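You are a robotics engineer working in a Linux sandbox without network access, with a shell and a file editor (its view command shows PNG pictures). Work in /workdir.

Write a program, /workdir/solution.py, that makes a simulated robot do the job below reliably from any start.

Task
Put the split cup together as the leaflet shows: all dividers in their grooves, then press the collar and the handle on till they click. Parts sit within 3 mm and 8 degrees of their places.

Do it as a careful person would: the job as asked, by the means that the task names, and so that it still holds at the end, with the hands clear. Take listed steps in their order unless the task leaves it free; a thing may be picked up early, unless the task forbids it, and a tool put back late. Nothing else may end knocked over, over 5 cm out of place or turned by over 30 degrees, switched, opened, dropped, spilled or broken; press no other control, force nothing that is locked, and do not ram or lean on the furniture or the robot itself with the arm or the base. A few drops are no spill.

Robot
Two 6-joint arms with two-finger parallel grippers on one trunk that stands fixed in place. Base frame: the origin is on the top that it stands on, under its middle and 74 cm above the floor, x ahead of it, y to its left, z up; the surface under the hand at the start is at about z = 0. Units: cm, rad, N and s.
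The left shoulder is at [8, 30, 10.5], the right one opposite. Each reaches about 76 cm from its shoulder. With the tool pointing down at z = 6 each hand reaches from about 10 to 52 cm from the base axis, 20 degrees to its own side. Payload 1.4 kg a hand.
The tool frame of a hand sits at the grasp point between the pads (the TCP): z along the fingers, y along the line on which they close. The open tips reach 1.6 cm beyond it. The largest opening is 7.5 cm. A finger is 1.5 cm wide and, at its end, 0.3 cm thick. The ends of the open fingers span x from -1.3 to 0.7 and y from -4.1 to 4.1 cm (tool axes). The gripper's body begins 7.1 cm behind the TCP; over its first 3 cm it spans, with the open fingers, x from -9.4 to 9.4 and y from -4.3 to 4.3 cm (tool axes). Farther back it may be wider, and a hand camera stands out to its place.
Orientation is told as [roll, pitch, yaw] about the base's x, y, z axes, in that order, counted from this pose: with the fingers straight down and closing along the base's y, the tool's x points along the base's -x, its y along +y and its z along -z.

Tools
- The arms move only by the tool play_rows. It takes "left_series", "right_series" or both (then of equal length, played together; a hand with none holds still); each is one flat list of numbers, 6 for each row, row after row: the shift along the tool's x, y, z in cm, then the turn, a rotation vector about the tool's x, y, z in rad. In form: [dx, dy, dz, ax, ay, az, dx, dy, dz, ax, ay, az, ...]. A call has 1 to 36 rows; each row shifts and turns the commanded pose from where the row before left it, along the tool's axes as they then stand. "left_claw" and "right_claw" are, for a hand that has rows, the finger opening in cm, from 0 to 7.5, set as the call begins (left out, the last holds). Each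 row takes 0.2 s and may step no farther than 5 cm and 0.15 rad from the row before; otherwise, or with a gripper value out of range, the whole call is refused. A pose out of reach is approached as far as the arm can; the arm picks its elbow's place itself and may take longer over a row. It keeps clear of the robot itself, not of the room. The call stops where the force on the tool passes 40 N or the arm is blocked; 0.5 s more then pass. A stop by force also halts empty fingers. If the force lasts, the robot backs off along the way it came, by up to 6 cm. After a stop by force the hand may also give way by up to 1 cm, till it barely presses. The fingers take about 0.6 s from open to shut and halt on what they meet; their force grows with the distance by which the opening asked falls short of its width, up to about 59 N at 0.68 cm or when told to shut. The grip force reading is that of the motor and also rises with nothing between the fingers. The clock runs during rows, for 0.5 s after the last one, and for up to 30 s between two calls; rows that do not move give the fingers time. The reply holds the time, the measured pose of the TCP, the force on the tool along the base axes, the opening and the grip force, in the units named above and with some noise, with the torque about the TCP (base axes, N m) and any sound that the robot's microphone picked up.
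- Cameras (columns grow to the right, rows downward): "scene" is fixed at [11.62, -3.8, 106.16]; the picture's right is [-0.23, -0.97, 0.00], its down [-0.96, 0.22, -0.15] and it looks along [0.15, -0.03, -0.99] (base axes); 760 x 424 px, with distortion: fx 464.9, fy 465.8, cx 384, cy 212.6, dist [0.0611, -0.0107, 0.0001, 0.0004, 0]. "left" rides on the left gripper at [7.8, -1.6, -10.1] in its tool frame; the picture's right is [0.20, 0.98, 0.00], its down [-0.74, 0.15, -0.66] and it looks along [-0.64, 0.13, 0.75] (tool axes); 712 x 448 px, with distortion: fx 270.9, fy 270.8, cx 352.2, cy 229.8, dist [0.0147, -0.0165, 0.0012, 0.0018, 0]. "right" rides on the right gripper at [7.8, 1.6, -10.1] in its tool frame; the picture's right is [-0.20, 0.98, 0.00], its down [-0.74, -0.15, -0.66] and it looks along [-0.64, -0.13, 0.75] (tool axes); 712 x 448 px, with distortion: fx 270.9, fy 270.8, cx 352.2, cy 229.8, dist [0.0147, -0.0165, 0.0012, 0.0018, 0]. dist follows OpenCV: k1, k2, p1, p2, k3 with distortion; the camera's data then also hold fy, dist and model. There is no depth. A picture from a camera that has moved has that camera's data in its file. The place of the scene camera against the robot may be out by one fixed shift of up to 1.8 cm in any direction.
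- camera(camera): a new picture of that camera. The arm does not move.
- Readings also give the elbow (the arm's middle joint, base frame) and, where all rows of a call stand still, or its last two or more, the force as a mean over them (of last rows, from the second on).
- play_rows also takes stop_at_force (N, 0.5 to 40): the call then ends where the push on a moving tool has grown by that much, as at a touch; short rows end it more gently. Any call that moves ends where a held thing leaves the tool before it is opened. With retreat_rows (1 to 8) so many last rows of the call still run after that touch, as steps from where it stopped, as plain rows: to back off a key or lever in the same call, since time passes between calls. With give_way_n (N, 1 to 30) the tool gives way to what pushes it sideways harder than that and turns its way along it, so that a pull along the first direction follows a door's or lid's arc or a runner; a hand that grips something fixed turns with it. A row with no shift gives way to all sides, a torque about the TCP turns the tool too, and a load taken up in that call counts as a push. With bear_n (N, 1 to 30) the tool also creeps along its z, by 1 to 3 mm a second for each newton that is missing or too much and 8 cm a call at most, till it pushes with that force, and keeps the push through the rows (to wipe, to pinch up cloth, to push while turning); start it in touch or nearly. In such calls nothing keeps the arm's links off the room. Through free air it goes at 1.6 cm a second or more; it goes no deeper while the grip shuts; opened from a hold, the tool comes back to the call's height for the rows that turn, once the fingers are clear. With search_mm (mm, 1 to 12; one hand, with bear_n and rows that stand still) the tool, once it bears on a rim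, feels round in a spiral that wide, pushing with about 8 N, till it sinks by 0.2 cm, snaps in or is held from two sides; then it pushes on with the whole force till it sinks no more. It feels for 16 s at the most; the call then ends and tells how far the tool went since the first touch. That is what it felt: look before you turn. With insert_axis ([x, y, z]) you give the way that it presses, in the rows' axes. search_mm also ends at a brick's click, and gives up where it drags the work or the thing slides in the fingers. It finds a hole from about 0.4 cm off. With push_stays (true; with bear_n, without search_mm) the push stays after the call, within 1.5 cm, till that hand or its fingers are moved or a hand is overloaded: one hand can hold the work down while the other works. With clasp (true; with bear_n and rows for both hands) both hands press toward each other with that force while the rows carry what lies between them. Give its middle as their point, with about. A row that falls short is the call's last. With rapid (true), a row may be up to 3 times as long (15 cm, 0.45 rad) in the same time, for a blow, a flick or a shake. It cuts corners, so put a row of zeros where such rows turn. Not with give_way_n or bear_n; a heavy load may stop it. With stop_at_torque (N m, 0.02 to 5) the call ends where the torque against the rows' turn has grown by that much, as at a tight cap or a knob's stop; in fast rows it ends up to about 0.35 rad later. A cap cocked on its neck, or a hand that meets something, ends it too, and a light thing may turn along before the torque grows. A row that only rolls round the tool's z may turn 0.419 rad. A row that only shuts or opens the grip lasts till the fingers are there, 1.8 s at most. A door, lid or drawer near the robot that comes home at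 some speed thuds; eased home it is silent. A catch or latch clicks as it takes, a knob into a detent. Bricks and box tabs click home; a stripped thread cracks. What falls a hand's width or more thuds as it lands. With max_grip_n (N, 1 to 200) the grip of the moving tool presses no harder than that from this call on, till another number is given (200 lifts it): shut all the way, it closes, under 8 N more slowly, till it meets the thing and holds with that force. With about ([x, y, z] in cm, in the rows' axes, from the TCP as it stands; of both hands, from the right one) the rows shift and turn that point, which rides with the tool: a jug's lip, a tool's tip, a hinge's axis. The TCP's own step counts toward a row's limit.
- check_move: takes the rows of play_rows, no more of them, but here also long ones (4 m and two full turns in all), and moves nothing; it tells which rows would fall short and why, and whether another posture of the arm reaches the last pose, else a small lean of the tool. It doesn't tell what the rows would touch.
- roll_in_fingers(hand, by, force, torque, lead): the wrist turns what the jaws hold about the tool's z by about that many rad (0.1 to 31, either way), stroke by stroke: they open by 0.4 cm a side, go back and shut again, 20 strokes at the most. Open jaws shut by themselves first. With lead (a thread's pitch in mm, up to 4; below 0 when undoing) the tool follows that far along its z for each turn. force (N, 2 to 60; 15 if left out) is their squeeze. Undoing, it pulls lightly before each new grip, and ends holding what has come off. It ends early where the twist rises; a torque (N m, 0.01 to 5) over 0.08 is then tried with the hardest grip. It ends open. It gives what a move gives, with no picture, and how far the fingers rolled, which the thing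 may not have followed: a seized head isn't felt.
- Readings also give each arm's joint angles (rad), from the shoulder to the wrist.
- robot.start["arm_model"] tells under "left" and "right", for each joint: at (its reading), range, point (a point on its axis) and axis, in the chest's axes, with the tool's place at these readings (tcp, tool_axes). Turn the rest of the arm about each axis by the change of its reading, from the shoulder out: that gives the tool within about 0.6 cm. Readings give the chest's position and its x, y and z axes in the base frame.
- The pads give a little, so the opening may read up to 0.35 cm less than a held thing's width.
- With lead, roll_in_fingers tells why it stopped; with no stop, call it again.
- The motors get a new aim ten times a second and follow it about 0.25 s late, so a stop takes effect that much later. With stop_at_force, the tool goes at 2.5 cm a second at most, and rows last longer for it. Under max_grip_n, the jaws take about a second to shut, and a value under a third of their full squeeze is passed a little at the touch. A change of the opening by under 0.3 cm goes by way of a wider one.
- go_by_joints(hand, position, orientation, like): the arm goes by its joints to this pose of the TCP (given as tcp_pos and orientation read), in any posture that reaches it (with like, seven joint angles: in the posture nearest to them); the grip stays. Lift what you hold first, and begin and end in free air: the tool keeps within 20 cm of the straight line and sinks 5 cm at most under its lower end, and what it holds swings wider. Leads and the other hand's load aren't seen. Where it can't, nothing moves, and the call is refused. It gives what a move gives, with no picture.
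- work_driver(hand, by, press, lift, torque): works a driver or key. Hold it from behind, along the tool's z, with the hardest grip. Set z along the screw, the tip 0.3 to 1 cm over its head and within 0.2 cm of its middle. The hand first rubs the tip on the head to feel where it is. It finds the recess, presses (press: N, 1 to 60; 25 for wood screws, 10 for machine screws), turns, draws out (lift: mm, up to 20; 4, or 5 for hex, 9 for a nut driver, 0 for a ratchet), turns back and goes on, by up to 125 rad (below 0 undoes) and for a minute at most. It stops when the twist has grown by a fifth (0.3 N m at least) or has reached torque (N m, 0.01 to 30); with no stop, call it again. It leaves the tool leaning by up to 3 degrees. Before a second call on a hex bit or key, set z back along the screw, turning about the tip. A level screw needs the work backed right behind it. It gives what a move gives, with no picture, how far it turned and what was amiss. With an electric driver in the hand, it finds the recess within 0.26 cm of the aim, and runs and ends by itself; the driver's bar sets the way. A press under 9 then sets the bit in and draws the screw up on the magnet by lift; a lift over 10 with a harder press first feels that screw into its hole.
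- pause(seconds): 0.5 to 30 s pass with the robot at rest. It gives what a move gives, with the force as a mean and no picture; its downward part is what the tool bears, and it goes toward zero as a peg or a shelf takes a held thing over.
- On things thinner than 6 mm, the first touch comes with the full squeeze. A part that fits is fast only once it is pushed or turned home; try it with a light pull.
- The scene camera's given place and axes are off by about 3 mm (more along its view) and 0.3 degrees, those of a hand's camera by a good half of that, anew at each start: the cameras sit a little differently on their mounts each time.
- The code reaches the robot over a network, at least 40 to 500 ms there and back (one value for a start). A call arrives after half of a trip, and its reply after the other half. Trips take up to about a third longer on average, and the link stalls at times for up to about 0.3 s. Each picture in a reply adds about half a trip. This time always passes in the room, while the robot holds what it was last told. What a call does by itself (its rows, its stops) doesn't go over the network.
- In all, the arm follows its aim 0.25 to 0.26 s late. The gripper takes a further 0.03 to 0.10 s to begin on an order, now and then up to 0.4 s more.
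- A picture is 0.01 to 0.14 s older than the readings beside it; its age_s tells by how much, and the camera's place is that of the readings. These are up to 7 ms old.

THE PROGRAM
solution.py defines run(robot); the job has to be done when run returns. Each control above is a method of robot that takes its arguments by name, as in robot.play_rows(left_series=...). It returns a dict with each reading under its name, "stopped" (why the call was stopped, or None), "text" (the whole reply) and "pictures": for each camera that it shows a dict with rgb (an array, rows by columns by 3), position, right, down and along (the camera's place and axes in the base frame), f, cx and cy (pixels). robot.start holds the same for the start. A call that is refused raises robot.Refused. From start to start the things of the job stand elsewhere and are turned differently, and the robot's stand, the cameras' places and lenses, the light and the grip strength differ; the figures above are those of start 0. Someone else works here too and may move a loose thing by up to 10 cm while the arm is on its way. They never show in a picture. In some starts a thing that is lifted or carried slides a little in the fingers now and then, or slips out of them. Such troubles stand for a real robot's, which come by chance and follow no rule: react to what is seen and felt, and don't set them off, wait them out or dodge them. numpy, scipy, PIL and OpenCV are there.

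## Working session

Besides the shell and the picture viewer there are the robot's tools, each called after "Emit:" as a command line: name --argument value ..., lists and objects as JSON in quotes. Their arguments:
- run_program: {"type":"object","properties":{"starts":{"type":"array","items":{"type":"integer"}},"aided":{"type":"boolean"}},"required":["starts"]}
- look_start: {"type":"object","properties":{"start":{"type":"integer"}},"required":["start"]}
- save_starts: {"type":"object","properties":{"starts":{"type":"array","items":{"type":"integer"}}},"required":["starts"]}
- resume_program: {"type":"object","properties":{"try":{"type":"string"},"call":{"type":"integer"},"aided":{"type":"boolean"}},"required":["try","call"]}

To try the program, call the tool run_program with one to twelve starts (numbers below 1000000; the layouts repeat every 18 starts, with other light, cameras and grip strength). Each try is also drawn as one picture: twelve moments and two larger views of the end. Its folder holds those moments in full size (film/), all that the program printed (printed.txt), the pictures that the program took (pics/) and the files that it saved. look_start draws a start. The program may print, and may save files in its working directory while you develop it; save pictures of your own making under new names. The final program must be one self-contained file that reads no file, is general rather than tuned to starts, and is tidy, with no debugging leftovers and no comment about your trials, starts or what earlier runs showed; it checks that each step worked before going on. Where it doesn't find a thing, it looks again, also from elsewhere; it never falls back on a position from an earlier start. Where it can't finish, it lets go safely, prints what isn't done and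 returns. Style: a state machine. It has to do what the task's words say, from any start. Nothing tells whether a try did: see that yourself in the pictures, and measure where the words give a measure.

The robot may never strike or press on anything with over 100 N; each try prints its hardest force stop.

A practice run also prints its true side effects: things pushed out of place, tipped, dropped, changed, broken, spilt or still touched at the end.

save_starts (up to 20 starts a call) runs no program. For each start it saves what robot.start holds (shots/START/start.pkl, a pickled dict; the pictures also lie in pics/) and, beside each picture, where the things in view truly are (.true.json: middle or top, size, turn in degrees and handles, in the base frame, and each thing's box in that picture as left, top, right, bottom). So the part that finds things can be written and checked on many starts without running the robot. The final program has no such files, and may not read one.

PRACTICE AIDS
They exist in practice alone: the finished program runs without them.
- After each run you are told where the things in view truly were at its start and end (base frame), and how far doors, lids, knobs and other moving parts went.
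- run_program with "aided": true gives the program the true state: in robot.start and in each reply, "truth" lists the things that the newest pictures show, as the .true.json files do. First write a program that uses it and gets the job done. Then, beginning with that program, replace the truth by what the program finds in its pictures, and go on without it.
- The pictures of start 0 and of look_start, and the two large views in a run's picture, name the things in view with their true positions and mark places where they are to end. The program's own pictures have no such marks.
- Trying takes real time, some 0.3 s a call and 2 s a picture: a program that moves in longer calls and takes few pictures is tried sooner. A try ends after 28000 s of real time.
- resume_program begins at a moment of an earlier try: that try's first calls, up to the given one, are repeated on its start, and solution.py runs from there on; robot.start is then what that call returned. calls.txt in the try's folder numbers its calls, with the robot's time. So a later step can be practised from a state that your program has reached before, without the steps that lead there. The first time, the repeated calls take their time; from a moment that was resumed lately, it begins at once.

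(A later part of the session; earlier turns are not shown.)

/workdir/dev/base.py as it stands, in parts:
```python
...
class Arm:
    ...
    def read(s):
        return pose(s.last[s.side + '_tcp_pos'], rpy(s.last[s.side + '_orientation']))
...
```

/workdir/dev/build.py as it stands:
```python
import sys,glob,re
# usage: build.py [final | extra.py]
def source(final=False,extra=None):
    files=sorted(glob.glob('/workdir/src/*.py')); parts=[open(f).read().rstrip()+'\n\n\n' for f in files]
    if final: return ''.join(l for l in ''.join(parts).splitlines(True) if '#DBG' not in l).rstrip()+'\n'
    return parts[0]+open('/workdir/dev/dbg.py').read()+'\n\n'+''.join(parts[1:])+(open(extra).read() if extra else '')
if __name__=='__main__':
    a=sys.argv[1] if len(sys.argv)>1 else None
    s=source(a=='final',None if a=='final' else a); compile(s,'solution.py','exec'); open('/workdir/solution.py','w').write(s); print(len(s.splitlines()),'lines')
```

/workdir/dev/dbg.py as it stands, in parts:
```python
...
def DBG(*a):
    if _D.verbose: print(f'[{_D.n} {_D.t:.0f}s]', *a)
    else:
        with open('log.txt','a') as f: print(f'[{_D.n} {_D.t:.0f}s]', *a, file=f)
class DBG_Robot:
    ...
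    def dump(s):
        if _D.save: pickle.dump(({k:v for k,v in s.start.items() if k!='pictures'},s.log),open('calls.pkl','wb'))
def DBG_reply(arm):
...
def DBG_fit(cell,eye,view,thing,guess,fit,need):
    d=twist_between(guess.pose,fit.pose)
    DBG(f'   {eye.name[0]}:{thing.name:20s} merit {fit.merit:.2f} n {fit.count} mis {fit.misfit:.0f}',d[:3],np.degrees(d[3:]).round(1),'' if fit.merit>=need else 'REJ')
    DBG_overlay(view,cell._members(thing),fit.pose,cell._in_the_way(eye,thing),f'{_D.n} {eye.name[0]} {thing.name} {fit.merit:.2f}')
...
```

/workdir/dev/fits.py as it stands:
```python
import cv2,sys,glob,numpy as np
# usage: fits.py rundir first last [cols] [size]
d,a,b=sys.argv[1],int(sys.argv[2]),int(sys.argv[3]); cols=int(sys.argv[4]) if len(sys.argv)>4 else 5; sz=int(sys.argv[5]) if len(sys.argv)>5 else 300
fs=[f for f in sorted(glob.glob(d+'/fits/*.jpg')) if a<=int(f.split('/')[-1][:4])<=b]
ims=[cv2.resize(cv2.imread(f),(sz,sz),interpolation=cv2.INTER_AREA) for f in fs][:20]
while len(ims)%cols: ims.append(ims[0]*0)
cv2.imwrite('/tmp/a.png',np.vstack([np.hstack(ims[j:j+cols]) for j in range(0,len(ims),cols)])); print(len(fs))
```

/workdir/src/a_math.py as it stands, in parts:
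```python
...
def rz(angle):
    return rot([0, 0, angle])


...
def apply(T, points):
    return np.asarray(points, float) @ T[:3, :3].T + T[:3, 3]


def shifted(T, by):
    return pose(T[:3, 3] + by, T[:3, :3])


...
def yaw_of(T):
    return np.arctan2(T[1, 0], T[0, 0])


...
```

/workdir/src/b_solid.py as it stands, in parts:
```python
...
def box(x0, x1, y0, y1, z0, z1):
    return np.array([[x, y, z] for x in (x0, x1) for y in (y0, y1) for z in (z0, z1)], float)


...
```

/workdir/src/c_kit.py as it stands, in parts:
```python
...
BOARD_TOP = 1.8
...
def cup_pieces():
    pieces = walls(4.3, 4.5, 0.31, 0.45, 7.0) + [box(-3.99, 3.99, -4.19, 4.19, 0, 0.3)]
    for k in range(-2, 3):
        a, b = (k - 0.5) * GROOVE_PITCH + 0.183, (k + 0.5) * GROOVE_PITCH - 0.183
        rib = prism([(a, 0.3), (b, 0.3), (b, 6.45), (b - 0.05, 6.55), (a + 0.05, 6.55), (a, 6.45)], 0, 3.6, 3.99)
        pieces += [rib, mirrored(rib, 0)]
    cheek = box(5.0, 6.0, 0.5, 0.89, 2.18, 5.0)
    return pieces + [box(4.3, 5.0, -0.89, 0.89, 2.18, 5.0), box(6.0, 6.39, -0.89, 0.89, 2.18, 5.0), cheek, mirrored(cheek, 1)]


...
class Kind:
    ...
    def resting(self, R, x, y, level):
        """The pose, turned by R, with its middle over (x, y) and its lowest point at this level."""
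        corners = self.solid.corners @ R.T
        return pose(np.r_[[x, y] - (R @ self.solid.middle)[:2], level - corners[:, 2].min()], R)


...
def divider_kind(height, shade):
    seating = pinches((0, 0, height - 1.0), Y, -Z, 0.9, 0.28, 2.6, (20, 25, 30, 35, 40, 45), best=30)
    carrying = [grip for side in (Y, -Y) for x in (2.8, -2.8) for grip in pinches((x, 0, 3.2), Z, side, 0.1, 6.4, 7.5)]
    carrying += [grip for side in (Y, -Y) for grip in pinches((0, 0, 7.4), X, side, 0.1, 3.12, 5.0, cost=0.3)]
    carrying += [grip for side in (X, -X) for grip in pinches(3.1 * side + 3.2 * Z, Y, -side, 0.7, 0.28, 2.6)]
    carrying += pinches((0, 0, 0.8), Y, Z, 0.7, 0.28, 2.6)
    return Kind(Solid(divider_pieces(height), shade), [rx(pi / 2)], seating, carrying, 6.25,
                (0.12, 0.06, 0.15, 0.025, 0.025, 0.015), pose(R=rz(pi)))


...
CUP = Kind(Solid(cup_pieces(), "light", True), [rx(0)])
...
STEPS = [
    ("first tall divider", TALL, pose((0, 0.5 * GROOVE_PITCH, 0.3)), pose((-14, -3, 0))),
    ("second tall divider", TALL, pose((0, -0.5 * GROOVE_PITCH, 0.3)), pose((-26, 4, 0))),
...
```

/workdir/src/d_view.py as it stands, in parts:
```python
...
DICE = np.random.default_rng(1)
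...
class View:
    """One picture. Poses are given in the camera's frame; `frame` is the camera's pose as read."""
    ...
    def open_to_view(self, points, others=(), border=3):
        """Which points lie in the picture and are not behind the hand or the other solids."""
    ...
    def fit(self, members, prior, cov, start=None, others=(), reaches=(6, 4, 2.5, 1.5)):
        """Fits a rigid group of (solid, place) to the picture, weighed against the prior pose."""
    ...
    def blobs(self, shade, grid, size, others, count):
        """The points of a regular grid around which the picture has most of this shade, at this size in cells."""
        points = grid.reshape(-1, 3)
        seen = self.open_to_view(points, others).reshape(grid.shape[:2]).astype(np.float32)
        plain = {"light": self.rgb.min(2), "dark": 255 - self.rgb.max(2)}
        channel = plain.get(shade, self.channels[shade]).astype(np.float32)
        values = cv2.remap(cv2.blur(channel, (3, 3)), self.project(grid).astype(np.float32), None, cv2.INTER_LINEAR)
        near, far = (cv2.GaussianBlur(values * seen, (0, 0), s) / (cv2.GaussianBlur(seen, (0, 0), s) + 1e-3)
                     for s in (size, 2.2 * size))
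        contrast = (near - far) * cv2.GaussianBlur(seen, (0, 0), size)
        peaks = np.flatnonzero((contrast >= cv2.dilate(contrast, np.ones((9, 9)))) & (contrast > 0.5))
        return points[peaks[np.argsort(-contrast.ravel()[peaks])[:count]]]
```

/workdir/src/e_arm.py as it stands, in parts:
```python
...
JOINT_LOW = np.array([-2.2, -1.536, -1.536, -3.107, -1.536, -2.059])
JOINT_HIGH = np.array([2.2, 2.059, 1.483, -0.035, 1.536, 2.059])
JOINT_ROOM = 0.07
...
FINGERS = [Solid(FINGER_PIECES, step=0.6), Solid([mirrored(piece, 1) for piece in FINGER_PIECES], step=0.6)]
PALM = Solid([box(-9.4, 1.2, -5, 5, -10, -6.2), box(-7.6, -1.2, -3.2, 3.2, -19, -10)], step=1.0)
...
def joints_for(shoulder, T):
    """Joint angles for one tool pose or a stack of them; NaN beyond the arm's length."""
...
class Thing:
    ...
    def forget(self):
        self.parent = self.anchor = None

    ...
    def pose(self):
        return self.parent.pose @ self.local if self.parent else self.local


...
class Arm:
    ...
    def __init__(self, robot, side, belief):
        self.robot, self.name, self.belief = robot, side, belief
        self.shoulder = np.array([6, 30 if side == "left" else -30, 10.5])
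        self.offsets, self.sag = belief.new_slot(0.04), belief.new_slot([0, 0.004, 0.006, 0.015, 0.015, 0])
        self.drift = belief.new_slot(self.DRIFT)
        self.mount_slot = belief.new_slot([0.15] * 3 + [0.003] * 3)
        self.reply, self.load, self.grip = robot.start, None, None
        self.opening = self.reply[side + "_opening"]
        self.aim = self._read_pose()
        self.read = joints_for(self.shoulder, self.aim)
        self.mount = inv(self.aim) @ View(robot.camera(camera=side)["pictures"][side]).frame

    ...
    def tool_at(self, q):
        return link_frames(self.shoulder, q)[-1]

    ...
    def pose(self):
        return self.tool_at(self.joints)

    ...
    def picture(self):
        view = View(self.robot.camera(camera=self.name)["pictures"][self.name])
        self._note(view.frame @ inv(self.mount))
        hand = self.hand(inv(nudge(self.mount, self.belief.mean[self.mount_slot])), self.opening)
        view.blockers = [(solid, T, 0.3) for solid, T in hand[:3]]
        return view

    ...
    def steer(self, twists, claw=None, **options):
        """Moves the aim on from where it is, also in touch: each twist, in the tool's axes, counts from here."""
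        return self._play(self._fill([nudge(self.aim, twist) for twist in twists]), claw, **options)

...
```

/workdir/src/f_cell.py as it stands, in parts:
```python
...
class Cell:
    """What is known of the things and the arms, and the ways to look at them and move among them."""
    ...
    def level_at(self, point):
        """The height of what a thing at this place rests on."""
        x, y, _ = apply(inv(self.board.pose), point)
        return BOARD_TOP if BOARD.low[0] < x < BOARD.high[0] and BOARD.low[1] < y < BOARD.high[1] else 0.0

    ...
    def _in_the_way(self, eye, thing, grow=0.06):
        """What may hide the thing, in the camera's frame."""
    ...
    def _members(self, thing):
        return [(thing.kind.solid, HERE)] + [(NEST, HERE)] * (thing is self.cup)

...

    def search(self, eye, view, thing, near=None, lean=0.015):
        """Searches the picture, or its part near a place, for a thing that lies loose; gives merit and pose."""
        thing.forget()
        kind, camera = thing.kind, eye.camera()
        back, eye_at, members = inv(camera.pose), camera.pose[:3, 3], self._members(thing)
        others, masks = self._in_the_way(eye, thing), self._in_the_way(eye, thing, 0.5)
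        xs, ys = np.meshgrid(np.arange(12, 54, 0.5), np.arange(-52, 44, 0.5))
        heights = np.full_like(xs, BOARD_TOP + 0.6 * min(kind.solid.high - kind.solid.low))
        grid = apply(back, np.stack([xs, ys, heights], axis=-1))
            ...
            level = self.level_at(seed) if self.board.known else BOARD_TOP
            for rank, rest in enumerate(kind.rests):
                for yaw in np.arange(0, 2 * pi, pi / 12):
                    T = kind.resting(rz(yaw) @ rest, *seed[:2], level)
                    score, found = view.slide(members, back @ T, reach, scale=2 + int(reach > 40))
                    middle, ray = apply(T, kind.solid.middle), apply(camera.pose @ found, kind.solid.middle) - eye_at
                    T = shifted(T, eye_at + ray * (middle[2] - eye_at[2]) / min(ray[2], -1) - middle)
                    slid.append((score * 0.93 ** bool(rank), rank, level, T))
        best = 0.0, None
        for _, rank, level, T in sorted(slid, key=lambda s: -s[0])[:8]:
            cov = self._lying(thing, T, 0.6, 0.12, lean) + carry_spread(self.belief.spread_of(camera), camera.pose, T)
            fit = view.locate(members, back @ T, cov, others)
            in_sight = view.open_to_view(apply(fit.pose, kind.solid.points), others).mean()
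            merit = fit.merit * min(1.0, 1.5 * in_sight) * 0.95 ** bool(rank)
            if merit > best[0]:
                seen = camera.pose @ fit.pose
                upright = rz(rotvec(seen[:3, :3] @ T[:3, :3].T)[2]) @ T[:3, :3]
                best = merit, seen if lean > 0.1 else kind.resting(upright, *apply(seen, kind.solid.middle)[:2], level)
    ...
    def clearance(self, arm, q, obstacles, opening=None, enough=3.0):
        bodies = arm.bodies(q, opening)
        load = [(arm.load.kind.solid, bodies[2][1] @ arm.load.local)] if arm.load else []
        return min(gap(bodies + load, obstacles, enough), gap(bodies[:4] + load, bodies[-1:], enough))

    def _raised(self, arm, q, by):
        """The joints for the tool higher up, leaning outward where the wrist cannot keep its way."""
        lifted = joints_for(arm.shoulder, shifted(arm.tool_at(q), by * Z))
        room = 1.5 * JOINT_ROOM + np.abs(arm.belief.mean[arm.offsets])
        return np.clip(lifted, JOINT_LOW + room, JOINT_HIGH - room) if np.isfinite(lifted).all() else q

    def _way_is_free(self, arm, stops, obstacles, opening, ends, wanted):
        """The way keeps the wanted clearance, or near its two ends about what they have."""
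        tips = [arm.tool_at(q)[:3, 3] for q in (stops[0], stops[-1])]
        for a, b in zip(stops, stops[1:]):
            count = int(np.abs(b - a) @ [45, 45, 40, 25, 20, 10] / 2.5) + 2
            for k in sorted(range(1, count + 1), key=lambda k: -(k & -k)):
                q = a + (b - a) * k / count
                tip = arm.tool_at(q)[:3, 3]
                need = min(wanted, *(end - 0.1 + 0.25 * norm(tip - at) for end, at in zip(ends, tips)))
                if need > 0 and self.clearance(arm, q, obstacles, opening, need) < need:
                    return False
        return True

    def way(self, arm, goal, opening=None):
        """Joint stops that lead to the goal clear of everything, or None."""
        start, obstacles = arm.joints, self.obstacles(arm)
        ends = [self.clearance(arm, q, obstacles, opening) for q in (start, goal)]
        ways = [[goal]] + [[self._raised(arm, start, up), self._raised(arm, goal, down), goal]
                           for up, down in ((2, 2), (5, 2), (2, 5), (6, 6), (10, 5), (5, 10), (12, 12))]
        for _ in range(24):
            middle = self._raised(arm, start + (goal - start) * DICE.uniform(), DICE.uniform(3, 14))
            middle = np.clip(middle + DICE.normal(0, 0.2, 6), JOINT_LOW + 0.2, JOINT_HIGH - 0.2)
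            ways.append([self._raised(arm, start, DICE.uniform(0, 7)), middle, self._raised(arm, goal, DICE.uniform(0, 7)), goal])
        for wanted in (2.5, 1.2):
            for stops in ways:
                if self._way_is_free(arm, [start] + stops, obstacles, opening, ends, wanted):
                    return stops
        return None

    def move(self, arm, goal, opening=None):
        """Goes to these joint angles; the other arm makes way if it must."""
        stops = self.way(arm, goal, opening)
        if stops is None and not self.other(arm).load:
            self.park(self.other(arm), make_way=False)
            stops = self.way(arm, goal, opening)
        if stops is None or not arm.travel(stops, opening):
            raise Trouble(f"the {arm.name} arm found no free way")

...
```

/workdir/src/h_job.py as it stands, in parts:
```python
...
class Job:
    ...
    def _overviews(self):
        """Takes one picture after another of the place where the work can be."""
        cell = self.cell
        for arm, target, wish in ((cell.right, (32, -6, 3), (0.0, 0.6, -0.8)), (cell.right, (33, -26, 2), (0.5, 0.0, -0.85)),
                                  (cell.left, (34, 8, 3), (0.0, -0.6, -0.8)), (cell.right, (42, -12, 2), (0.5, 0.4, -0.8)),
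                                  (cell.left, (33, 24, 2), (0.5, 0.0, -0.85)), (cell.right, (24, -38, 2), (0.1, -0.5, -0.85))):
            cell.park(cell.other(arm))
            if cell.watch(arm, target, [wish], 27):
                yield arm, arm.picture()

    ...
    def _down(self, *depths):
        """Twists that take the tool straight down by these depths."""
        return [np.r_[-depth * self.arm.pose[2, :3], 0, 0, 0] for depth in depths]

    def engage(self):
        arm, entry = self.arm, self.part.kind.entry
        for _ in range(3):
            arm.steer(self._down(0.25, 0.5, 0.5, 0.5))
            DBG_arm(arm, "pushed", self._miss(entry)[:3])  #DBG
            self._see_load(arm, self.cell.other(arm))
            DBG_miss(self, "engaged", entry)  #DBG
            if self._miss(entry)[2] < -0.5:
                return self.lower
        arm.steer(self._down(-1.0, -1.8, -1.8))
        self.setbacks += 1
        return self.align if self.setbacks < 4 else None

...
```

```bash
cd /workdir/dev; cat > /tmp/q.py <<'E'
import sys,glob,json; sys.path.insert(0,'/workdir/dev')
from build import source
exec(source())
import os
xs, ys = np.meshgrid(np.arange(14, 50, 0.5), np.arange(-40, 40, 0.5))
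def load(f):
    j=json.load(open(f[:-4]+'.json')); j['rgb']=cv2.imread(f)[:,:,::-1].copy(); return j
for d in sorted(glob.glob('/workdir/runs/00[45]*')):
    s=int(d.split('start')[1]); yb={0:-8,2:2,4:-8,6:-13,9:2,14:-8}[s]
    for f in sorted(glob.glob(d+'/pics/*.png'))[5:10]:
        view=View(load(f)); back=inv(view.frame)
        if 'scene' not in f:
            m=pose((7.78,1.65*(1 if 'right' in f else -1),-10.05),np.c_[[-.2,.98,0],[-.74,-.15,-.66],[-.64,-.13,.75]]*([[1],[1],[1]] if 'right' in f else [[-1,1,1],[1,-1,-1],[1,1,1]])); t=inv(m)
            view.blockers=[(FINGERS[0],t@pose((0,3.75,0)),.3),(FINGERS[1],t@pose((0,-3.75,0)),.3),(PALM,t,.3)]
        if not view.open_to_view(apply(back,[[29.5,yb,5]]))[0]: continue
        grid = apply(back, np.stack([xs, ys, xs*0+6], axis=-1)); rgb=view.rgb.astype(np.float32); out=[]
        lo,hi=rgb.min(2),rgb.max(2); white=np.maximum(lo-1.0*(hi-lo),0)
        top=cv2.morphologyEx(cv2.blur(white,(2,2)),cv2.MORPH_TOPHAT,np.ones((9,9)))
        for ch in (lo,lo-1.5*(hi-lo),top*4):
            view.channels['x']=ch
            b=apply(view.frame,view.blobs('x',grid,CUP.solid.radius,[],9)); e=norm(b[:,:2]-[29.5,yb],axis=1); out.append((int(e.argmin()),round(float(e.min()),1)))
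        print(f[-32:],out)
E
python3 /tmp/q.py
```

```text
ns/004_start0/pics/005_scene.png [(4, 12.5), (4, 11.4), (0, 2.5)]
ns/004_start0/pics/008_right.png [(1, 3.8), (2, 9.2), (2, 5.7)]
uns/004_start0/pics/013_left.png [(0, 5.0), (1, 5.7), (5, 7.5)]
ns/004_start0/pics/018_right.png [(4, 11.7), (1, 7.8), (0, 1.6)]
s/004_start14/pics/005_scene.png [(1, 5.7), (5, 4.7), (1, 10.0)]
s/004_start14/pics/008_right.png [(2, 3.0), (2, 10.1), (4, 0.7)]
ns/004_start14/pics/013_left.png [(1, 2.9), (1, 4.5), (5, 8.9)]
s/004_start14/pics/018_right.png [(0, 12.0), (1, 6.4), (0, 4.5)]
ns/004_start2/pics/006_scene.png [(7, 5.2), (5, 7.9), (0, 2.9)]
ns/004_start2/pics/009_right.png [(4, 6.4), (3, 12.4), (1, 9.7)]
uns/004_start2/pics/014_left.png [(0, 1.6), (0, 1.6), (0, 11.2)]
ns/004_start4/pics/006_scene.png [(3, 2.5), (2, 2.1), (0, 2.1)]
ns/004_start4/pics/009_right.png [(5, 2.7), (4, 4.0), (4, 2.1)]
uns/004_start4/pics/014_left.png [(0, 2.1), (1, 1.8), (0, 7.0)]
ns/004_start4/pics/020_right.png [(4, 11.0), (3, 7.1), (0, 3.6)]
ns/004_start6/pics/005_scene.png [(4, 5.1), (4, 6.1), (0, 4.7)]
ns/004_start6/pics/008_right.png [(3, 1.1), (1, 14.8), (2, 3.9)]
uns/004_start6/pics/013_left.png [(0, 3.0), (2, 5.5), (2, 7.8)]
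ns/004_start6/pics/018_right.png [(5, 7.2), (1, 7.8), (0, 4.6)]
ns/004_start9/pics/005_scene.png [(4, 15.6), (5, 6.6), (0, 4.6)]
ns/004_start9/pics/008_right.png [(4, 3.5), (5, 3.8), (1, 7.3)]
uns/004_start9/pics/013_left.png [(0, 2.5), (0, 5.3), (0, 2.1)]
ns/005_start0/pics/007_right.png [(6, 8.0), (4, 6.3), (2, 0.5)]
ns/005_start0/pics/010_right.png [(4, 10.3), (3, 8.2), (2, 2.2)]
uns/005_start0/pics/014_left.png [(1, 2.8), (2, 4.7), (0, 11.0)]
uns/005_start0/pics/017_left.png [(1, 2.5), (2, 10.0), (0, 10.3)]
uns/005_start0/pics/019_left.png [(0, 6.3), (1, 8.6), (1, 8.1)]
```

```bash
cd /workdir/src; python3 - <<'E'
s=open('f_cell.py').read()
a=s.index("    def search(");b=s.index("        best = 0.0, None\n")
s=s[:a]+'''    def _seeds(self, eye, view, thing, near):
        """Places where the thing's middle may be: patches of its colour, or for the cup all that both arms reach."""
        frame, solid = eye.camera().pose, thing.kind.solid
        if thing is self.cup:
            seeds = np.array([(x, y, 5.0) for x in range(23, 42, 6) for y in range(-21, 16, 5)])
            return list(seeds[view.open_to_view(apply(inv(frame), seeds))])
        xs, ys = np.meshgrid(np.arange(10, 54, 0.5), np.arange(-52, 44, 0.5))
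        heights = np.full_like(xs, BOARD_TOP + 0.6 * min(solid.high - solid.low))
        grid = apply(inv(frame), np.stack([xs, ys, heights], axis=-1))
        seeds = list(apply(frame, view.blobs(solid.shade, grid, solid.radius, self._in_the_way(eye, thing, 0.5), 5)))
        return seeds if near is None else [near] + [seed for seed in seeds if norm(seed - near) < 12][:2]

    def search(self, eye, view, thing, near=None, lean=0.015):
        """Searches the picture, or its part near a place, for a thing that lies loose; gives merit and pose."""
        thing.forget()
        kind, camera = thing.kind, eye.camera()
        back, eye_at, members = inv(camera.pose), camera.pose[:3, 3], self._members(thing)
        others = self._in_the_way(eye, thing)

        def slide(rank, level, T, by):
            middle = apply(T, kind.solid.middle)
            reach = by * view.focal[0] / max(apply(back, middle)[2], 5)
            score, found = view.slide(members, back @ T, reach, scale=2 + int(reach > 40))
            ray = apply(camera.pose @ found, kind.solid.middle) - eye_at
            return score * 0.93 ** bool(rank), rank, level, shifted(T, eye_at + ray * (middle[2] - eye_at[2]) / min(ray[2], -1) - middle)

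        slid = []
        for seed in self._seeds(eye, view, thing, near):
            level = self.level_at(seed) if self.board.known else BOARD_TOP
            slid += [slide(rank, level, kind.resting(rz(yaw) @ rest, *seed[:2], level), 2 + 0.25 * kind.solid.radius)
                     for rank, rest in enumerate(kind.rests) for yaw in np.arange(0, 2 * pi, pi / 12)]
        slid = [max((slide(rank, level, kind.resting(rz(turn) @ T[:3, :3], *apply(T, kind.solid.middle)[:2], level), 1.0)
                     for turn in (-0.09, 0, 0.09)), key=lambda s: s[0])
                for _, rank, level, T in sorted(slid, key=lambda s: -s[0])[:40]]
'''+s[b:]
a=s.index("    def _raised(");b=s.index("    def _way_is_free")
s=s[:a]+'''    def _raised(self, arm, q, by):
        """The joints for the tool or its load higher up, leaning outward where the wrist cannot keep its way."""
        T, pivot = arm.tool_at(q), np.zeros(3)
        if arm.load:
            corners = apply(arm.load.local, arm.load.kind.solid.corners)
            heights = apply(T, corners)[:, 2]
            pivot = corners[heights < heights.min() + 1].mean(0)
        place, offsets = apply(T, pivot) + by * Z, arm.belief.mean[arm.offsets]
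        for _ in range(4):
            lifted = joints_for(arm.shoulder, shifted(T, place - apply(T, pivot)))
            if not np.isfinite(lifted).all():
                break
            q = np.clip(lifted, JOINT_LOW + JOINT_ROOM + offsets, JOINT_HIGH - JOINT_ROOM + offsets)
            T = arm.tool_at(q)
        return q

'''+s[b:]
a=s.index("        ways = [[goal]] +");b=s.index("        for wanted in (2.5, 1.2):")
s=s[:a]+'''        up, down = ([self._raised(arm, q, height) for height in (2, 4.5, 7.5, 11)] for q in (start, goal))
        climbs = sorted(((i, j) for i in range(5) for j in range(5)), key=sum)
        ways = [up[:i] + down[:j][::-1] + [goal] for i, j in climbs]
        for _ in range(16):
            middle = self._raised(arm, start + (goal - start) * DICE.uniform(), DICE.uniform(3, 14))
            middle = np.clip(middle + DICE.normal(0, 0.25, 6), JOINT_LOW + 0.2, JOINT_HIGH - 0.2)
            ways.append(up[:DICE.integers(4)] + [middle] + down[:DICE.integers(4)][::-1] + [goal])
'''+s[b:]
a=s.index("    def _way_is_free");b=s.index("    def way(")
s=s[:a]+s[b:]
a=s.index("        for wanted in (2.5, 1.2):");b=s.index("    def move(")
s=s[:a]+'''        tips, legs = [arm.tool_at(q)[:3, 3] for q in (start, goal)], {}

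        def free(a, b, wanted):
            """The leg keeps the wanted clearance, or near the way's two ends about what they have."""
            count = int(np.abs(b - a) @ [45, 45, 40, 25, 20, 10] / 2.5) + 2
            for k in sorted(range(1, count + 1), key=lambda k: -(k & -k)):
                q = a + (b - a) * k / count
                tip = arm.tool_at(q)[:3, 3]
                need = min(wanted, *(end - 0.15 + 0.3 * max(norm((tip - at)[:2]), norm(tip - at) - 5) for end, at in zip(ends, tips)))
                if need > -0.3 and self.clearance(arm, q, obstacles, opening, need + 0.01) < need:
                    return False
            return True

        for wanted in (2.5, 1.0):
            for stops in ways:
                for a, b in zip([start] + stops, stops):
                    if (id(a), id(b), wanted) not in legs:
                        legs[id(a), id(b), wanted] = free(a, b, wanted)
                    if not legs[id(a), id(b), wanted]:
                        break
                else:
                    return stops
        return None

'''+s[b:]
open('f_cell.py','w').write(s)

s=open('d_view.py').read()
s=s.replace('''        plain = {"light": self.rgb.min(2), "dark": 255 - self.rgb.max(2)}
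        channel = plain.get(shade, self.channels[shade]).astype(np.float32)''','''        channel = -self.rgb.max(2).astype(np.float32) if shade == "dark" else self.channels[shade]''')
open('d_view.py','w').write(s)

s=open('e_arm.py').read()
s=s.replace('''View(robot.camera(camera=side)["pictures"][side]).frame''','''View(robot.start["pictures"][side]).frame''')
open('e_arm.py','w').write(s)

s=open('c_kit.py').read()
s=s.replace("box(-3.99, 3.99, -4.19, 4.19, 0, 0.3)","box(-3.99, 3.99, -4.19, 4.19, 0, 0.4)").replace("[(a, 0.3), (b, 0.3),","[(a, 0.4), (b, 0.4),").replace("GROOVE_PITCH, 0.3))","GROOVE_PITCH, 0.4))").replace("carrying, 6.25,","carrying, 6.15,")
open('c_kit.py','w').write(s)
s=open('../dev/dbg.py').read()
s=s.replace("({k:v for k,v in s.start.items() if k!='pictures'},s.log)","(dict(s.start,pictures={c:dict({a:b for a,b in p.items() if a!='rgb'},png=cv2.imencode('.png',p['rgb'])[1]) for c,p in (s.start.get('pictures') or {}).items()}),s.log)")
s=s.replace("""    DBG(f'   {eye.name[0]}:""","""    if fit.count==0: return
    DBG(f'   {eye.name[0]}:""")
open('../dev/dbg.py','w').write(s)
E
cat > /tmp/q.py <<'E'
import sys,glob,json; sys.path.insert(0,'/workdir/dev')
from build import source
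exec(source()); os.chdir('/tmp/w')
class R:
    def __init__(s,st): s.start=st
    def camera(s,camera): return {'pictures':{camera:s.p}}
def load(f):
    j=json.load(open(f[:-4]+'.json')); j['rgb']=cv2.imread(f)[:,:,::-1].copy(); return j
for d in sorted(glob.glob('/workdir/runs/00[45]*')):
    s=int(d.split('start')[1]); yb={0:-8,2:2,4:-8,6:-13,9:2,14:-8}[s]
    for f in sorted(glob.glob(d+'/pics/*.png'))[5:10]:
        if 'scene' in f: continue
        r=R(pickle.load(open(f'/workdir/shots/{s}/start.pkl','rb'))); c=Cell(r); r.p=load(f); arm=c.left if 'left' in f else c.right; view=arm.picture()
        if not view.open_to_view(apply(inv(view.frame),[[29.5,yb,5]]))[0]: continue
        t=time.time(); m,T=c.search(arm,view,c.cup)
        print(f[-30:],round(m,2),T[:2,3]-[29.5,yb],round(np.degrees(yaw_of(T))),round(time.time()-t))
E
python3 /tmp/q.py
```

```text
/004_start0/pics/008_right.png 0.81 [-1.09  1.19] -91 13
s/004_start0/pics/013_left.png 0.74 [-1.17 -3.62] -94 8
/004_start0/pics/018_right.png 0.83 [-0.4   1.29] 89 11
004_start14/pics/008_right.png 0.79 [-0.76  2.37] -88 11
/004_start14/pics/013_left.png 0.83 [-0.54 -1.93] -92 10
004_start14/pics/018_right.png 0.76 [0.85 1.28] 92 9
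/004_start2/pics/009_right.png 0.84 [-1.02  1.69] -91 12
s/004_start2/pics/014_left.png 0.86 [-1.92 -3.34] -91 12
/004_start4/pics/009_right.png 0.84 [-0.06  1.58] -91 13
s/004_start4/pics/014_left.png 0.82 [0.56 0.16] -91 11
/004_start4/pics/020_right.png 0.84 [0.59 1.48] 89 11
/004_start6/pics/008_right.png 0.73 [ 0.47 -0.75] -91 10
s/004_start6/pics/013_left.png 0.61 [-1.16 -1.29] -91 9
/004_start6/pics/018_right.png 0.85 [-0.18 -0.24] 89 10
/004_start9/pics/008_right.png 0.83 [-0.63  0.97] -90 10
s/004_start9/pics/013_left.png 0.84 [0.04 1.23] -92 8
/005_start0/pics/007_right.png 0.82 [-0.4   1.05] -91 10
/005_start0/pics/010_right.png 0.81 [0.71 0.61] -92 11
s/005_start0/pics/014_left.png 0.78 [-0.45 -1.48] -92 10
s/005_start0/pics/017_left.png 0.87 [-0.79 -2.8 ] -92 9
s/005_start0/pics/019_left.png 0.83 [-0.84 -2.59] -92 10
```

```bash
cd /workdir/src; python3 - <<'E'
s=open('f_cell.py').read()
s=s.replace('''        slid = [max((slide(''','''        if thing is self.cup:
            members += [(part.kind.solid, part.holder) for part in self.parts if part.holder is not None]
        slid = [max((slide(''')
open('f_cell.py','w').write(s)
s=open('h_job.py').read()
s=s.replace("((cell.right, (32, -6, 3), (0.0, 0.6, -0.8)), (cell.right, (33, -26, 2), (0.5, 0.0, -0.85)),","((cell.right, (32, -8, 3), (0.4, 0.45, -0.8)), (cell.right, (33, -26, 2), (0.5, 0.0, -0.85)),")
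s=s.replace('''        for _ in range(3):
            arm.steer(self._down(0.25, 0.5, 0.5, 0.5))''','''        for depth in (1.2, 0.5):
            arm.steer(self._down(*np.arange(0.2, depth + 0.1, 0.25), depth, depth))''')
open('h_job.py','w').write(s)
E
python3 /tmp/q.py | head -12; cd ../dev; python3 build.py
```

```text
/004_start0/pics/008_right.png 0.77 [-1.08  1.19] -92 21
s/004_start0/pics/013_left.png 0.71 [-1.17 -3.61] 86 16
/004_start0/pics/018_right.png 0.83 [-0.4   1.29] 89 14
004_start14/pics/008_right.png 0.74 [-0.71  2.38] -89 18
/004_start14/pics/013_left.png 0.82 [-0.89 -1.53] -91 14
004_start14/pics/018_right.png 0.76 [0.86 1.28] -88 14
/004_start2/pics/009_right.png 0.76 [-1.05  1.67] -91 20
s/004_start2/pics/014_left.png 0.86 [-1.95 -3.31] -91 19
/004_start4/pics/009_right.png 0.78 [-0.06  1.58] -92 21
s/004_start4/pics/014_left.png 0.82 [0.55 0.22] -91 14
/004_start4/pics/020_right.png 0.83 [0.59 1.49] -91 17
/004_start6/pics/008_right.png 0.74 [ 0.47 -0.76] -91 23
1637 lines
```

Emit:
run_program --starts '[2,6]' --aided true

```text
start 2: the program ran to its end; ended at 207 s after 140 calls; force stops 0; side effects: sc tall2 is still touched; picture: runs/006_start2/film.png
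truly, at the start (base frame, cm): tall divider middle [26.5, 16.0, 7.2], turned -90.0 degrees; tall divider middle [33.5, 28.0, 7.2], turned -90.0 degrees; short divider middle [26.5, 28.0, 6.3], turned -90.0 degrees; short divider middle [33.5, 16.0, 6.3], turned -90.0 degrees; spout collar middle [34.8, -26.2, 2.7], turned -5.0 degrees; cup handle middle [26.4, -24.3, 2.6], turned 179.0 degrees; divider board middle [35.5, 2.0, 3.4], turned -90.0 degrees; split cup middle [29.5, 0.9, 5.3], turned -90.0 degrees; split cup leaflet middle [63.0, 2.0, 13.3], turned -90.0 degrees; folded teal painting shirt middle [38.0, 66.5, 3.1], turned -89.0 degrees; folded teal painting shirt middle [39.0, 66.9, 1.0], turned -91.0 degrees
truly, at the end (base frame, cm): tall divider middle [30.3, 2.0, 7.6], turned -90.0 degrees; tall divider middle [28.7, 2.0, 14.2], turned -90.0 degrees; short divider middle [26.5, 28.0, 6.3], turned -90.0 degrees; short divider middle [33.5, 16.0, 6.3], turned -90.0 degrees; spout collar middle [34.8, -26.2, 2.7], turned -5.0 degrees; cup handle middle [26.4, -24.3, 2.6], turned 179.0 degrees; split cup middle [29.5, 0.9, 5.3], turned -90.0 degrees; divider board middle [35.5, 2.0, 3.4], turned -90.0 degrees; split cup leaflet middle [63.0, 2.0, 13.3], turned -90.0 degrees

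start 6: the program ran to its end; ended at 237 s after 157 calls; force stops 0; side effects: sc short1 is still touched; picture: runs/006_start6/film.png
truly, at the start (base frame, cm): tall divider middle [26.5, 1.0, 7.2], turned -90.0 degrees; tall divider middle [33.5, 13.0, 7.2], turned -90.0 degrees; short divider middle [26.5, 13.0, 6.3], turned -90.0 degrees; short divider middle [33.5, 1.0, 6.3], turned -90.0 degrees; spout collar middle [40.2, -31.6, 2.7], turned 29.0 degrees; cup handle middle [40.6, -6.9, 2.6], turned -65.0 degrees; split cup middle [29.5, -14.1, 5.3], turned -90.0 degrees; divider board middle [35.5, -13.0, 3.4], turned -90.0 degrees; folded teal painting shirt middle [38.0, 51.5, 3.1], turned -89.0 degrees; folded teal painting shirt middle [39.0, 51.9, 1.0], turned -91.0 degrees; split cup leaflet middle [63.2, -16.6, 13.3], turned -90.0 degrees; red long-sleeved shirt middle [11.2, 52.4, 2.5]
truly, at the end (base frame, cm): tall divider middle [30.3, -13.0, 7.6], turned -90.0 degrees; tall divider middle [28.7, -13.0, 7.6], turned -90.0 degrees; short divider middle [26.6, -13.2, 14.0], turned -91.0 degrees; short divider middle [32.0, -13.0, 6.7], turned -90.0 degrees; spout collar middle [40.2, -31.6, 2.7], turned 29.0 degrees; cup handle middle [40.6, -6.9, 2.6], turned -65.0 degrees; split cup middle [29.5, -14.0, 5.3], turned -90.0 degrees; divider board middle [35.5, -13.0, 3.4], turned -90.0 degrees; split cup leaflet middle [63.2, -16.6, 13.3], turned -90.0 degrees
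```

```bash
cd /workdir/runs; cat > ../dev/lg <<'E'
#!/bin/bash
# usage: lg rundir from to [all]
awk -v a=${2:-0} -v b=${3:-99999} '{n=substr($1,2)+0; if(n>=a&&n<=b)print}' /workdir/runs/$1*/log.txt | (if [ -z "$4" ]; then grep -v 'merit.*\] *$'; else cat; fi) | sed 's/  */ /g; s/\[ /[/g; s/ \]/]/g; s/ [0-9]*s\]/]/; s/array//g; s/ divider//; s/\([ [-]\)0\./\1./g' | cut -c1-${W:-170}
E
chmod +x ../dev/lg; ../dev/lg 006_start2 55 | grep -v '  go\| go ' | head -48; echo; ../dev/lg 006_start6 0 | grep -v ' go ' | grep 'PLAN\|engaged\|TROU\|REJ\|!!\|checked' | tail -32
```

```text
[60] grasped [.11 -. .02 . . -.] left lag [.02 .11 -.11] F [-.71, -.51, -.12] open .22 grip 55.3
[61] lifted left lag [-.02 -.04 .12] F [-1.2, -.7, -1.8] open .22 grip 56.2
[62] STATE bring second tall
[64] helper [23.04 -6.31 14.99] [.68 .59 -.43] 22.96700498726325
[64] STATE align second tall
[66] arrived h=7.75 [-.01 . -.04] [.3 -1.6 .1] sd [.06 .04 .04] [.3 .5 .3] inhand [.08 . -.06 .16 .58 .13]
[70] lined h=7.05 [-.06 .17 -.03] [.3 . .5] sd [.05 .03 .04] [.2 .4 .2] inhand [.06 -. -.05 -.16 .5 .16]
[74] lined h=6.45 [-.04 .04 -.08] [.1 . -.] sd [.05 .03 .03] [.2 .4 .2] inhand [.07 -.01 -.02 -.26 .26 .19]
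[74] STATE engage second tall
[75] pushed [.16 .06 .02] left lag [.06 -.09 -.95] F [1.65, -.1, 7.74] open .22 grip 55.7
[77] engaged h=6.15 [.09 .07 .] [.6 -.7 -.] sd [.05 .03 .04] [.2 .3 .2] inhand [.07 -.01 -.02 -.26 .16 .17]
[78] pushed [.22 .08 .02] left lag [.15 -.19 -1.45] F [.6, .4, 8.6] open .22 grip 56.6
[80] engaged h=6.15 [.14 .08 .01] [1.1 -1.3 .] sd [.05 .03 .04] [.2 .3 .2] inhand [.07 -.01 -.03 -.2 .19 .14]
[81] STATE align second tall
[83] arrived h=7.75 [.02 -.02 -1.48] [.1 -. -.1] sd [.05 .03 .03] [.2 .3 .2] inhand [.08 -.01 -.03 -.28 .21 .2]
[86] lined h=7.05 [.03 .02 .02] [.2 -.1 -.2] sd [.05 .03 .03] [.2 .3 .2] inhand [.07 -.01 -.03 -.34 .26 .23]
[92] lined h=6.45 [-. -.05 -.18] [-.2 .2 -.2] sd [.05 .03 .03] [.2 .3 .2] inhand [.07 -.02 -.03 -.35 .27 .24]
[92] STATE engage second tall
[93] pushed [.13 -.06 -.03] left lag [.12 -.14 -.93] F [2.33, -.75, 6.63] open .22 grip 56.1
[95] engaged h=6.15 [. -.04 -.04] [.4 -.5 -.1] sd [.05 .03 .03] [.2 .3 .2] inhand [.07 -.02 -.02 -.31 .36 .22]
[96] pushed [.09 -.03 -.06] left lag [.21 -.25 -1.38] F [.3, -.1, 7.0] open .22 grip 55.4
[98] engaged h=6.15 [.02 -.03 -.07] [.7 -1. -.1] sd [.05 .02 .03] [.2 .3 .2] inhand [.07 -.02 -.02 -.25 .3 .22]
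[99] STATE align second tall
[101] arrived h=7.75 [-.07 -.11 -1.24] [-.1 . -.1] sd [.05 .03 .03] [.2 .3 .2] inhand [.08 -.02 -.02 -.29 .38 .24]
[104] lined h=7.05 [-.12 .03 -.12] [.1 .3 .2] sd [.05 .03 .03] [.2 .3 .2] inhand [.08 -.02 -.03 -.36 .38 .24]
[108] lined h=6.45 [-.08 -.08 -.05] [-.2 .2 -.2] sd [.05 .02 .03] [.2 .3 .2] inhand [.08 -.02 -.02 -.36 .38 .24]
[112] lined h=6.45 [-. .06 -.05] [.4 -.3 -.1] sd [.05 .02 .03] [.2 .3 .2] inhand [.08 -.02 -.02 -.37 .36 .24]
[112] STATE engage second tall
[113] pushed [.22 .01 .01] left lag [.14 -.08 -.94] F [1.47, -1.23, 5.33] open .22 grip 55.9
[115] engaged h=6.15 [.12 .08 -.01] [.8 -.9 -.1] sd [.05 .03 .03] [.2 .3 .2] inhand [.08 -.02 -.01 -.34 .35 .23]
[116] pushed [.22 .12 .02] left lag [.18 -.15 -1.42] F [.8, .0, 8.0] open .22 grip 55.6
[118] engaged h=6.15 [.12 .09 -.] [1. -1.1 -.1] sd [.05 .02 .03] [.2 .3 .2] inhand [.08 -.02 -.02 -.29 .42 .2]
[119] STATE align second tall
[121] arrived h=7.75 [. -.01 -1.28] [.2 -.2 -.1] sd [.05 .02 .03] [.2 .3 .2] inhand [.08 -.02 -.02 -.31 .38 .24]
[127] lined h=7.05 [-.22 -.03 -.23] [-.3 .6 .1] sd [.05 .03 .03] [.2 .3 .2] inhand [.08 -.02 -.02 -.36 .47 .24]
[133] lined h=6.45 [-.02 .05 .04] [.1 -. -.1] sd [.05 .02 .03] [.2 .3 .2] inhand [.07 -.02 -.02 -.37 .38 .25]
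[133] STATE engage second tall
[134] pushed [.21 .11 .04] left lag [.03 -.06 -.96] F [1.62, -.97, 5.57] open .22 grip 55.6
[136] engaged h=6.15 [.08 .13 .03] [.6 -.7 -.] sd [.05 .02 .03] [.2 .3 .2] inhand [.08 -.02 -.02 -.33 .36 .23]
[137] pushed [.2 .18 .03] left lag [.07 -.14 -1.42] F [.9, .0, 6.2] open .22 grip 56.5
[139] engaged h=6.15 [.12 .14 -.] [.9 -1. -.] sd [.05 .02 .03] [.2 .3 .2] inhand [.08 -.02 -.02 -.28 .37 .2]

[6] r:second tall merit .07 n 13 mis 0 [. . .] [. . .] REJ
[17] PLAN left w0.28 at[-.3 . 10.7] z[. -.6 -.8] x[-. .8 -.6] room0.77 c0.1 | seat left w0.28 at[-.3 . 10.7] z[. -.6 -.8] x[-. .8 -.6] room0.68 c0.2 | meet None | spot No
[55] engaged h=6.15 [-.08 -.03 -1.11] [-.1 .4 .] sd [.05 .02 .03] [.2 .3 .2] inhand [-.13 .02 -.02 .08 -.36 -.09]
[65] checked h=0.00 [-.01 .02 -.03] [.1 -.4 -.] sd [.1 .07 .04] [.4 .6 .5] inhand 
[65] PLAN left w0.28 at[-.3 . 10.7] z[. -.6 -.8] x[-. .8 -.6] room0.51 c0.2 | seat left w0.28 at[-.3 . 10.7] z[. -.6 -.8] x[-. .8 -.6] room0.71 c0.6 | meet None | spot No
[98] engaged h=6.15 [-.06 -.03 -1.32] [-.5 .8 .1] sd [.06 .02 .04] [.2 .3 .2] inhand [-.05 .01 .07 -.21 .12 -.14]
[108] checked h=0.00 [-.06 .06 .02] [.3 -.3 -.] sd [.13 .06 .06] [.4 .8 .5] inhand 
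[108] PLAN left w0.28 at[-.3 . 8.9] z[. -.6 -.8] x[-. .8 -.6] room0.75 c0.1 | seat left w0.28 at[-.3 . 8.9] z[. -.6 -.8] x[-. .8 -.6] room0.71 c1.0 | meet None | spot Non
[133] engaged h=6.15 [.06 -.04 -.83] [.3 . -.1] sd [.05 .03 .03] [.2 .4 .2] inhand [-.06 .01 . .08 -.28 -.03]
[143] checked h=0.00 [.05 .06 .01] [.4 . .1] sd [.13 .09 .05] [.6 .9 .5] inhand 
[143] PLAN left w0.28 at[-.3 . 8.9] z[. -.5 -.9] x[-. .9 -.5] room0.58 c0.1 | seat left w0.28 at[-.3 . 8.9] z[. -.5 -.9] x[-. .9 -.5] room0.66 c0.9 | meet None | spot Non
[154] l:cup merit .38 n 26 mis 1 [.01 -.27 -.12] [-.2 .1 -.2] REJ
[157] TROUBLE the second short is not in the hand
```

```bash
cd /workdir/runs; ../dev/lg 006_start6 150 160 all; python3 ../dev/fits.py 006_start6 153 157 5 260
```

```text
[152] grasped [.03 . .09 -. . .] left lag [.05 . .02] F [1.53, .24, 1.13] open .19 grip 49.8
[153] lifted left lag [.03 -.04 .39] F [.6, .1, .0] open .19 grip 50.0
[154] l:cup merit .38 n 26 mis 1 [.01 -.27 -.12] [-.2 .1 -.2] REJ
[154] l:second short merit .91 n 92 mis 1 [.17 .02 .11] [-.1 -.6 .] 
[154] STATE bring second short
[155] helper [32.76 -35.49 28.24] [.21 .62 -.76] 30.605952748299508
[155] STATE align second short
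[157] l:cup merit .89 n 265 mis 0 [-.11 .07 .09] [-.1 -.1 .2] 
[157] l:second short merit .78 n 92 mis 0 [-.07 . -.01] [-. .4 .] 
[157] l:second short merit .90 n 94 mis 1 [-.02 .01 -.31] [.1 -.1 .1] 
[157] l:second short merit .90 n 94 mis 0 [-. . -.04] [. .1 .] 
[157] TROUBLE the second short is not in the hand
[157] STATE recover second short
6
```

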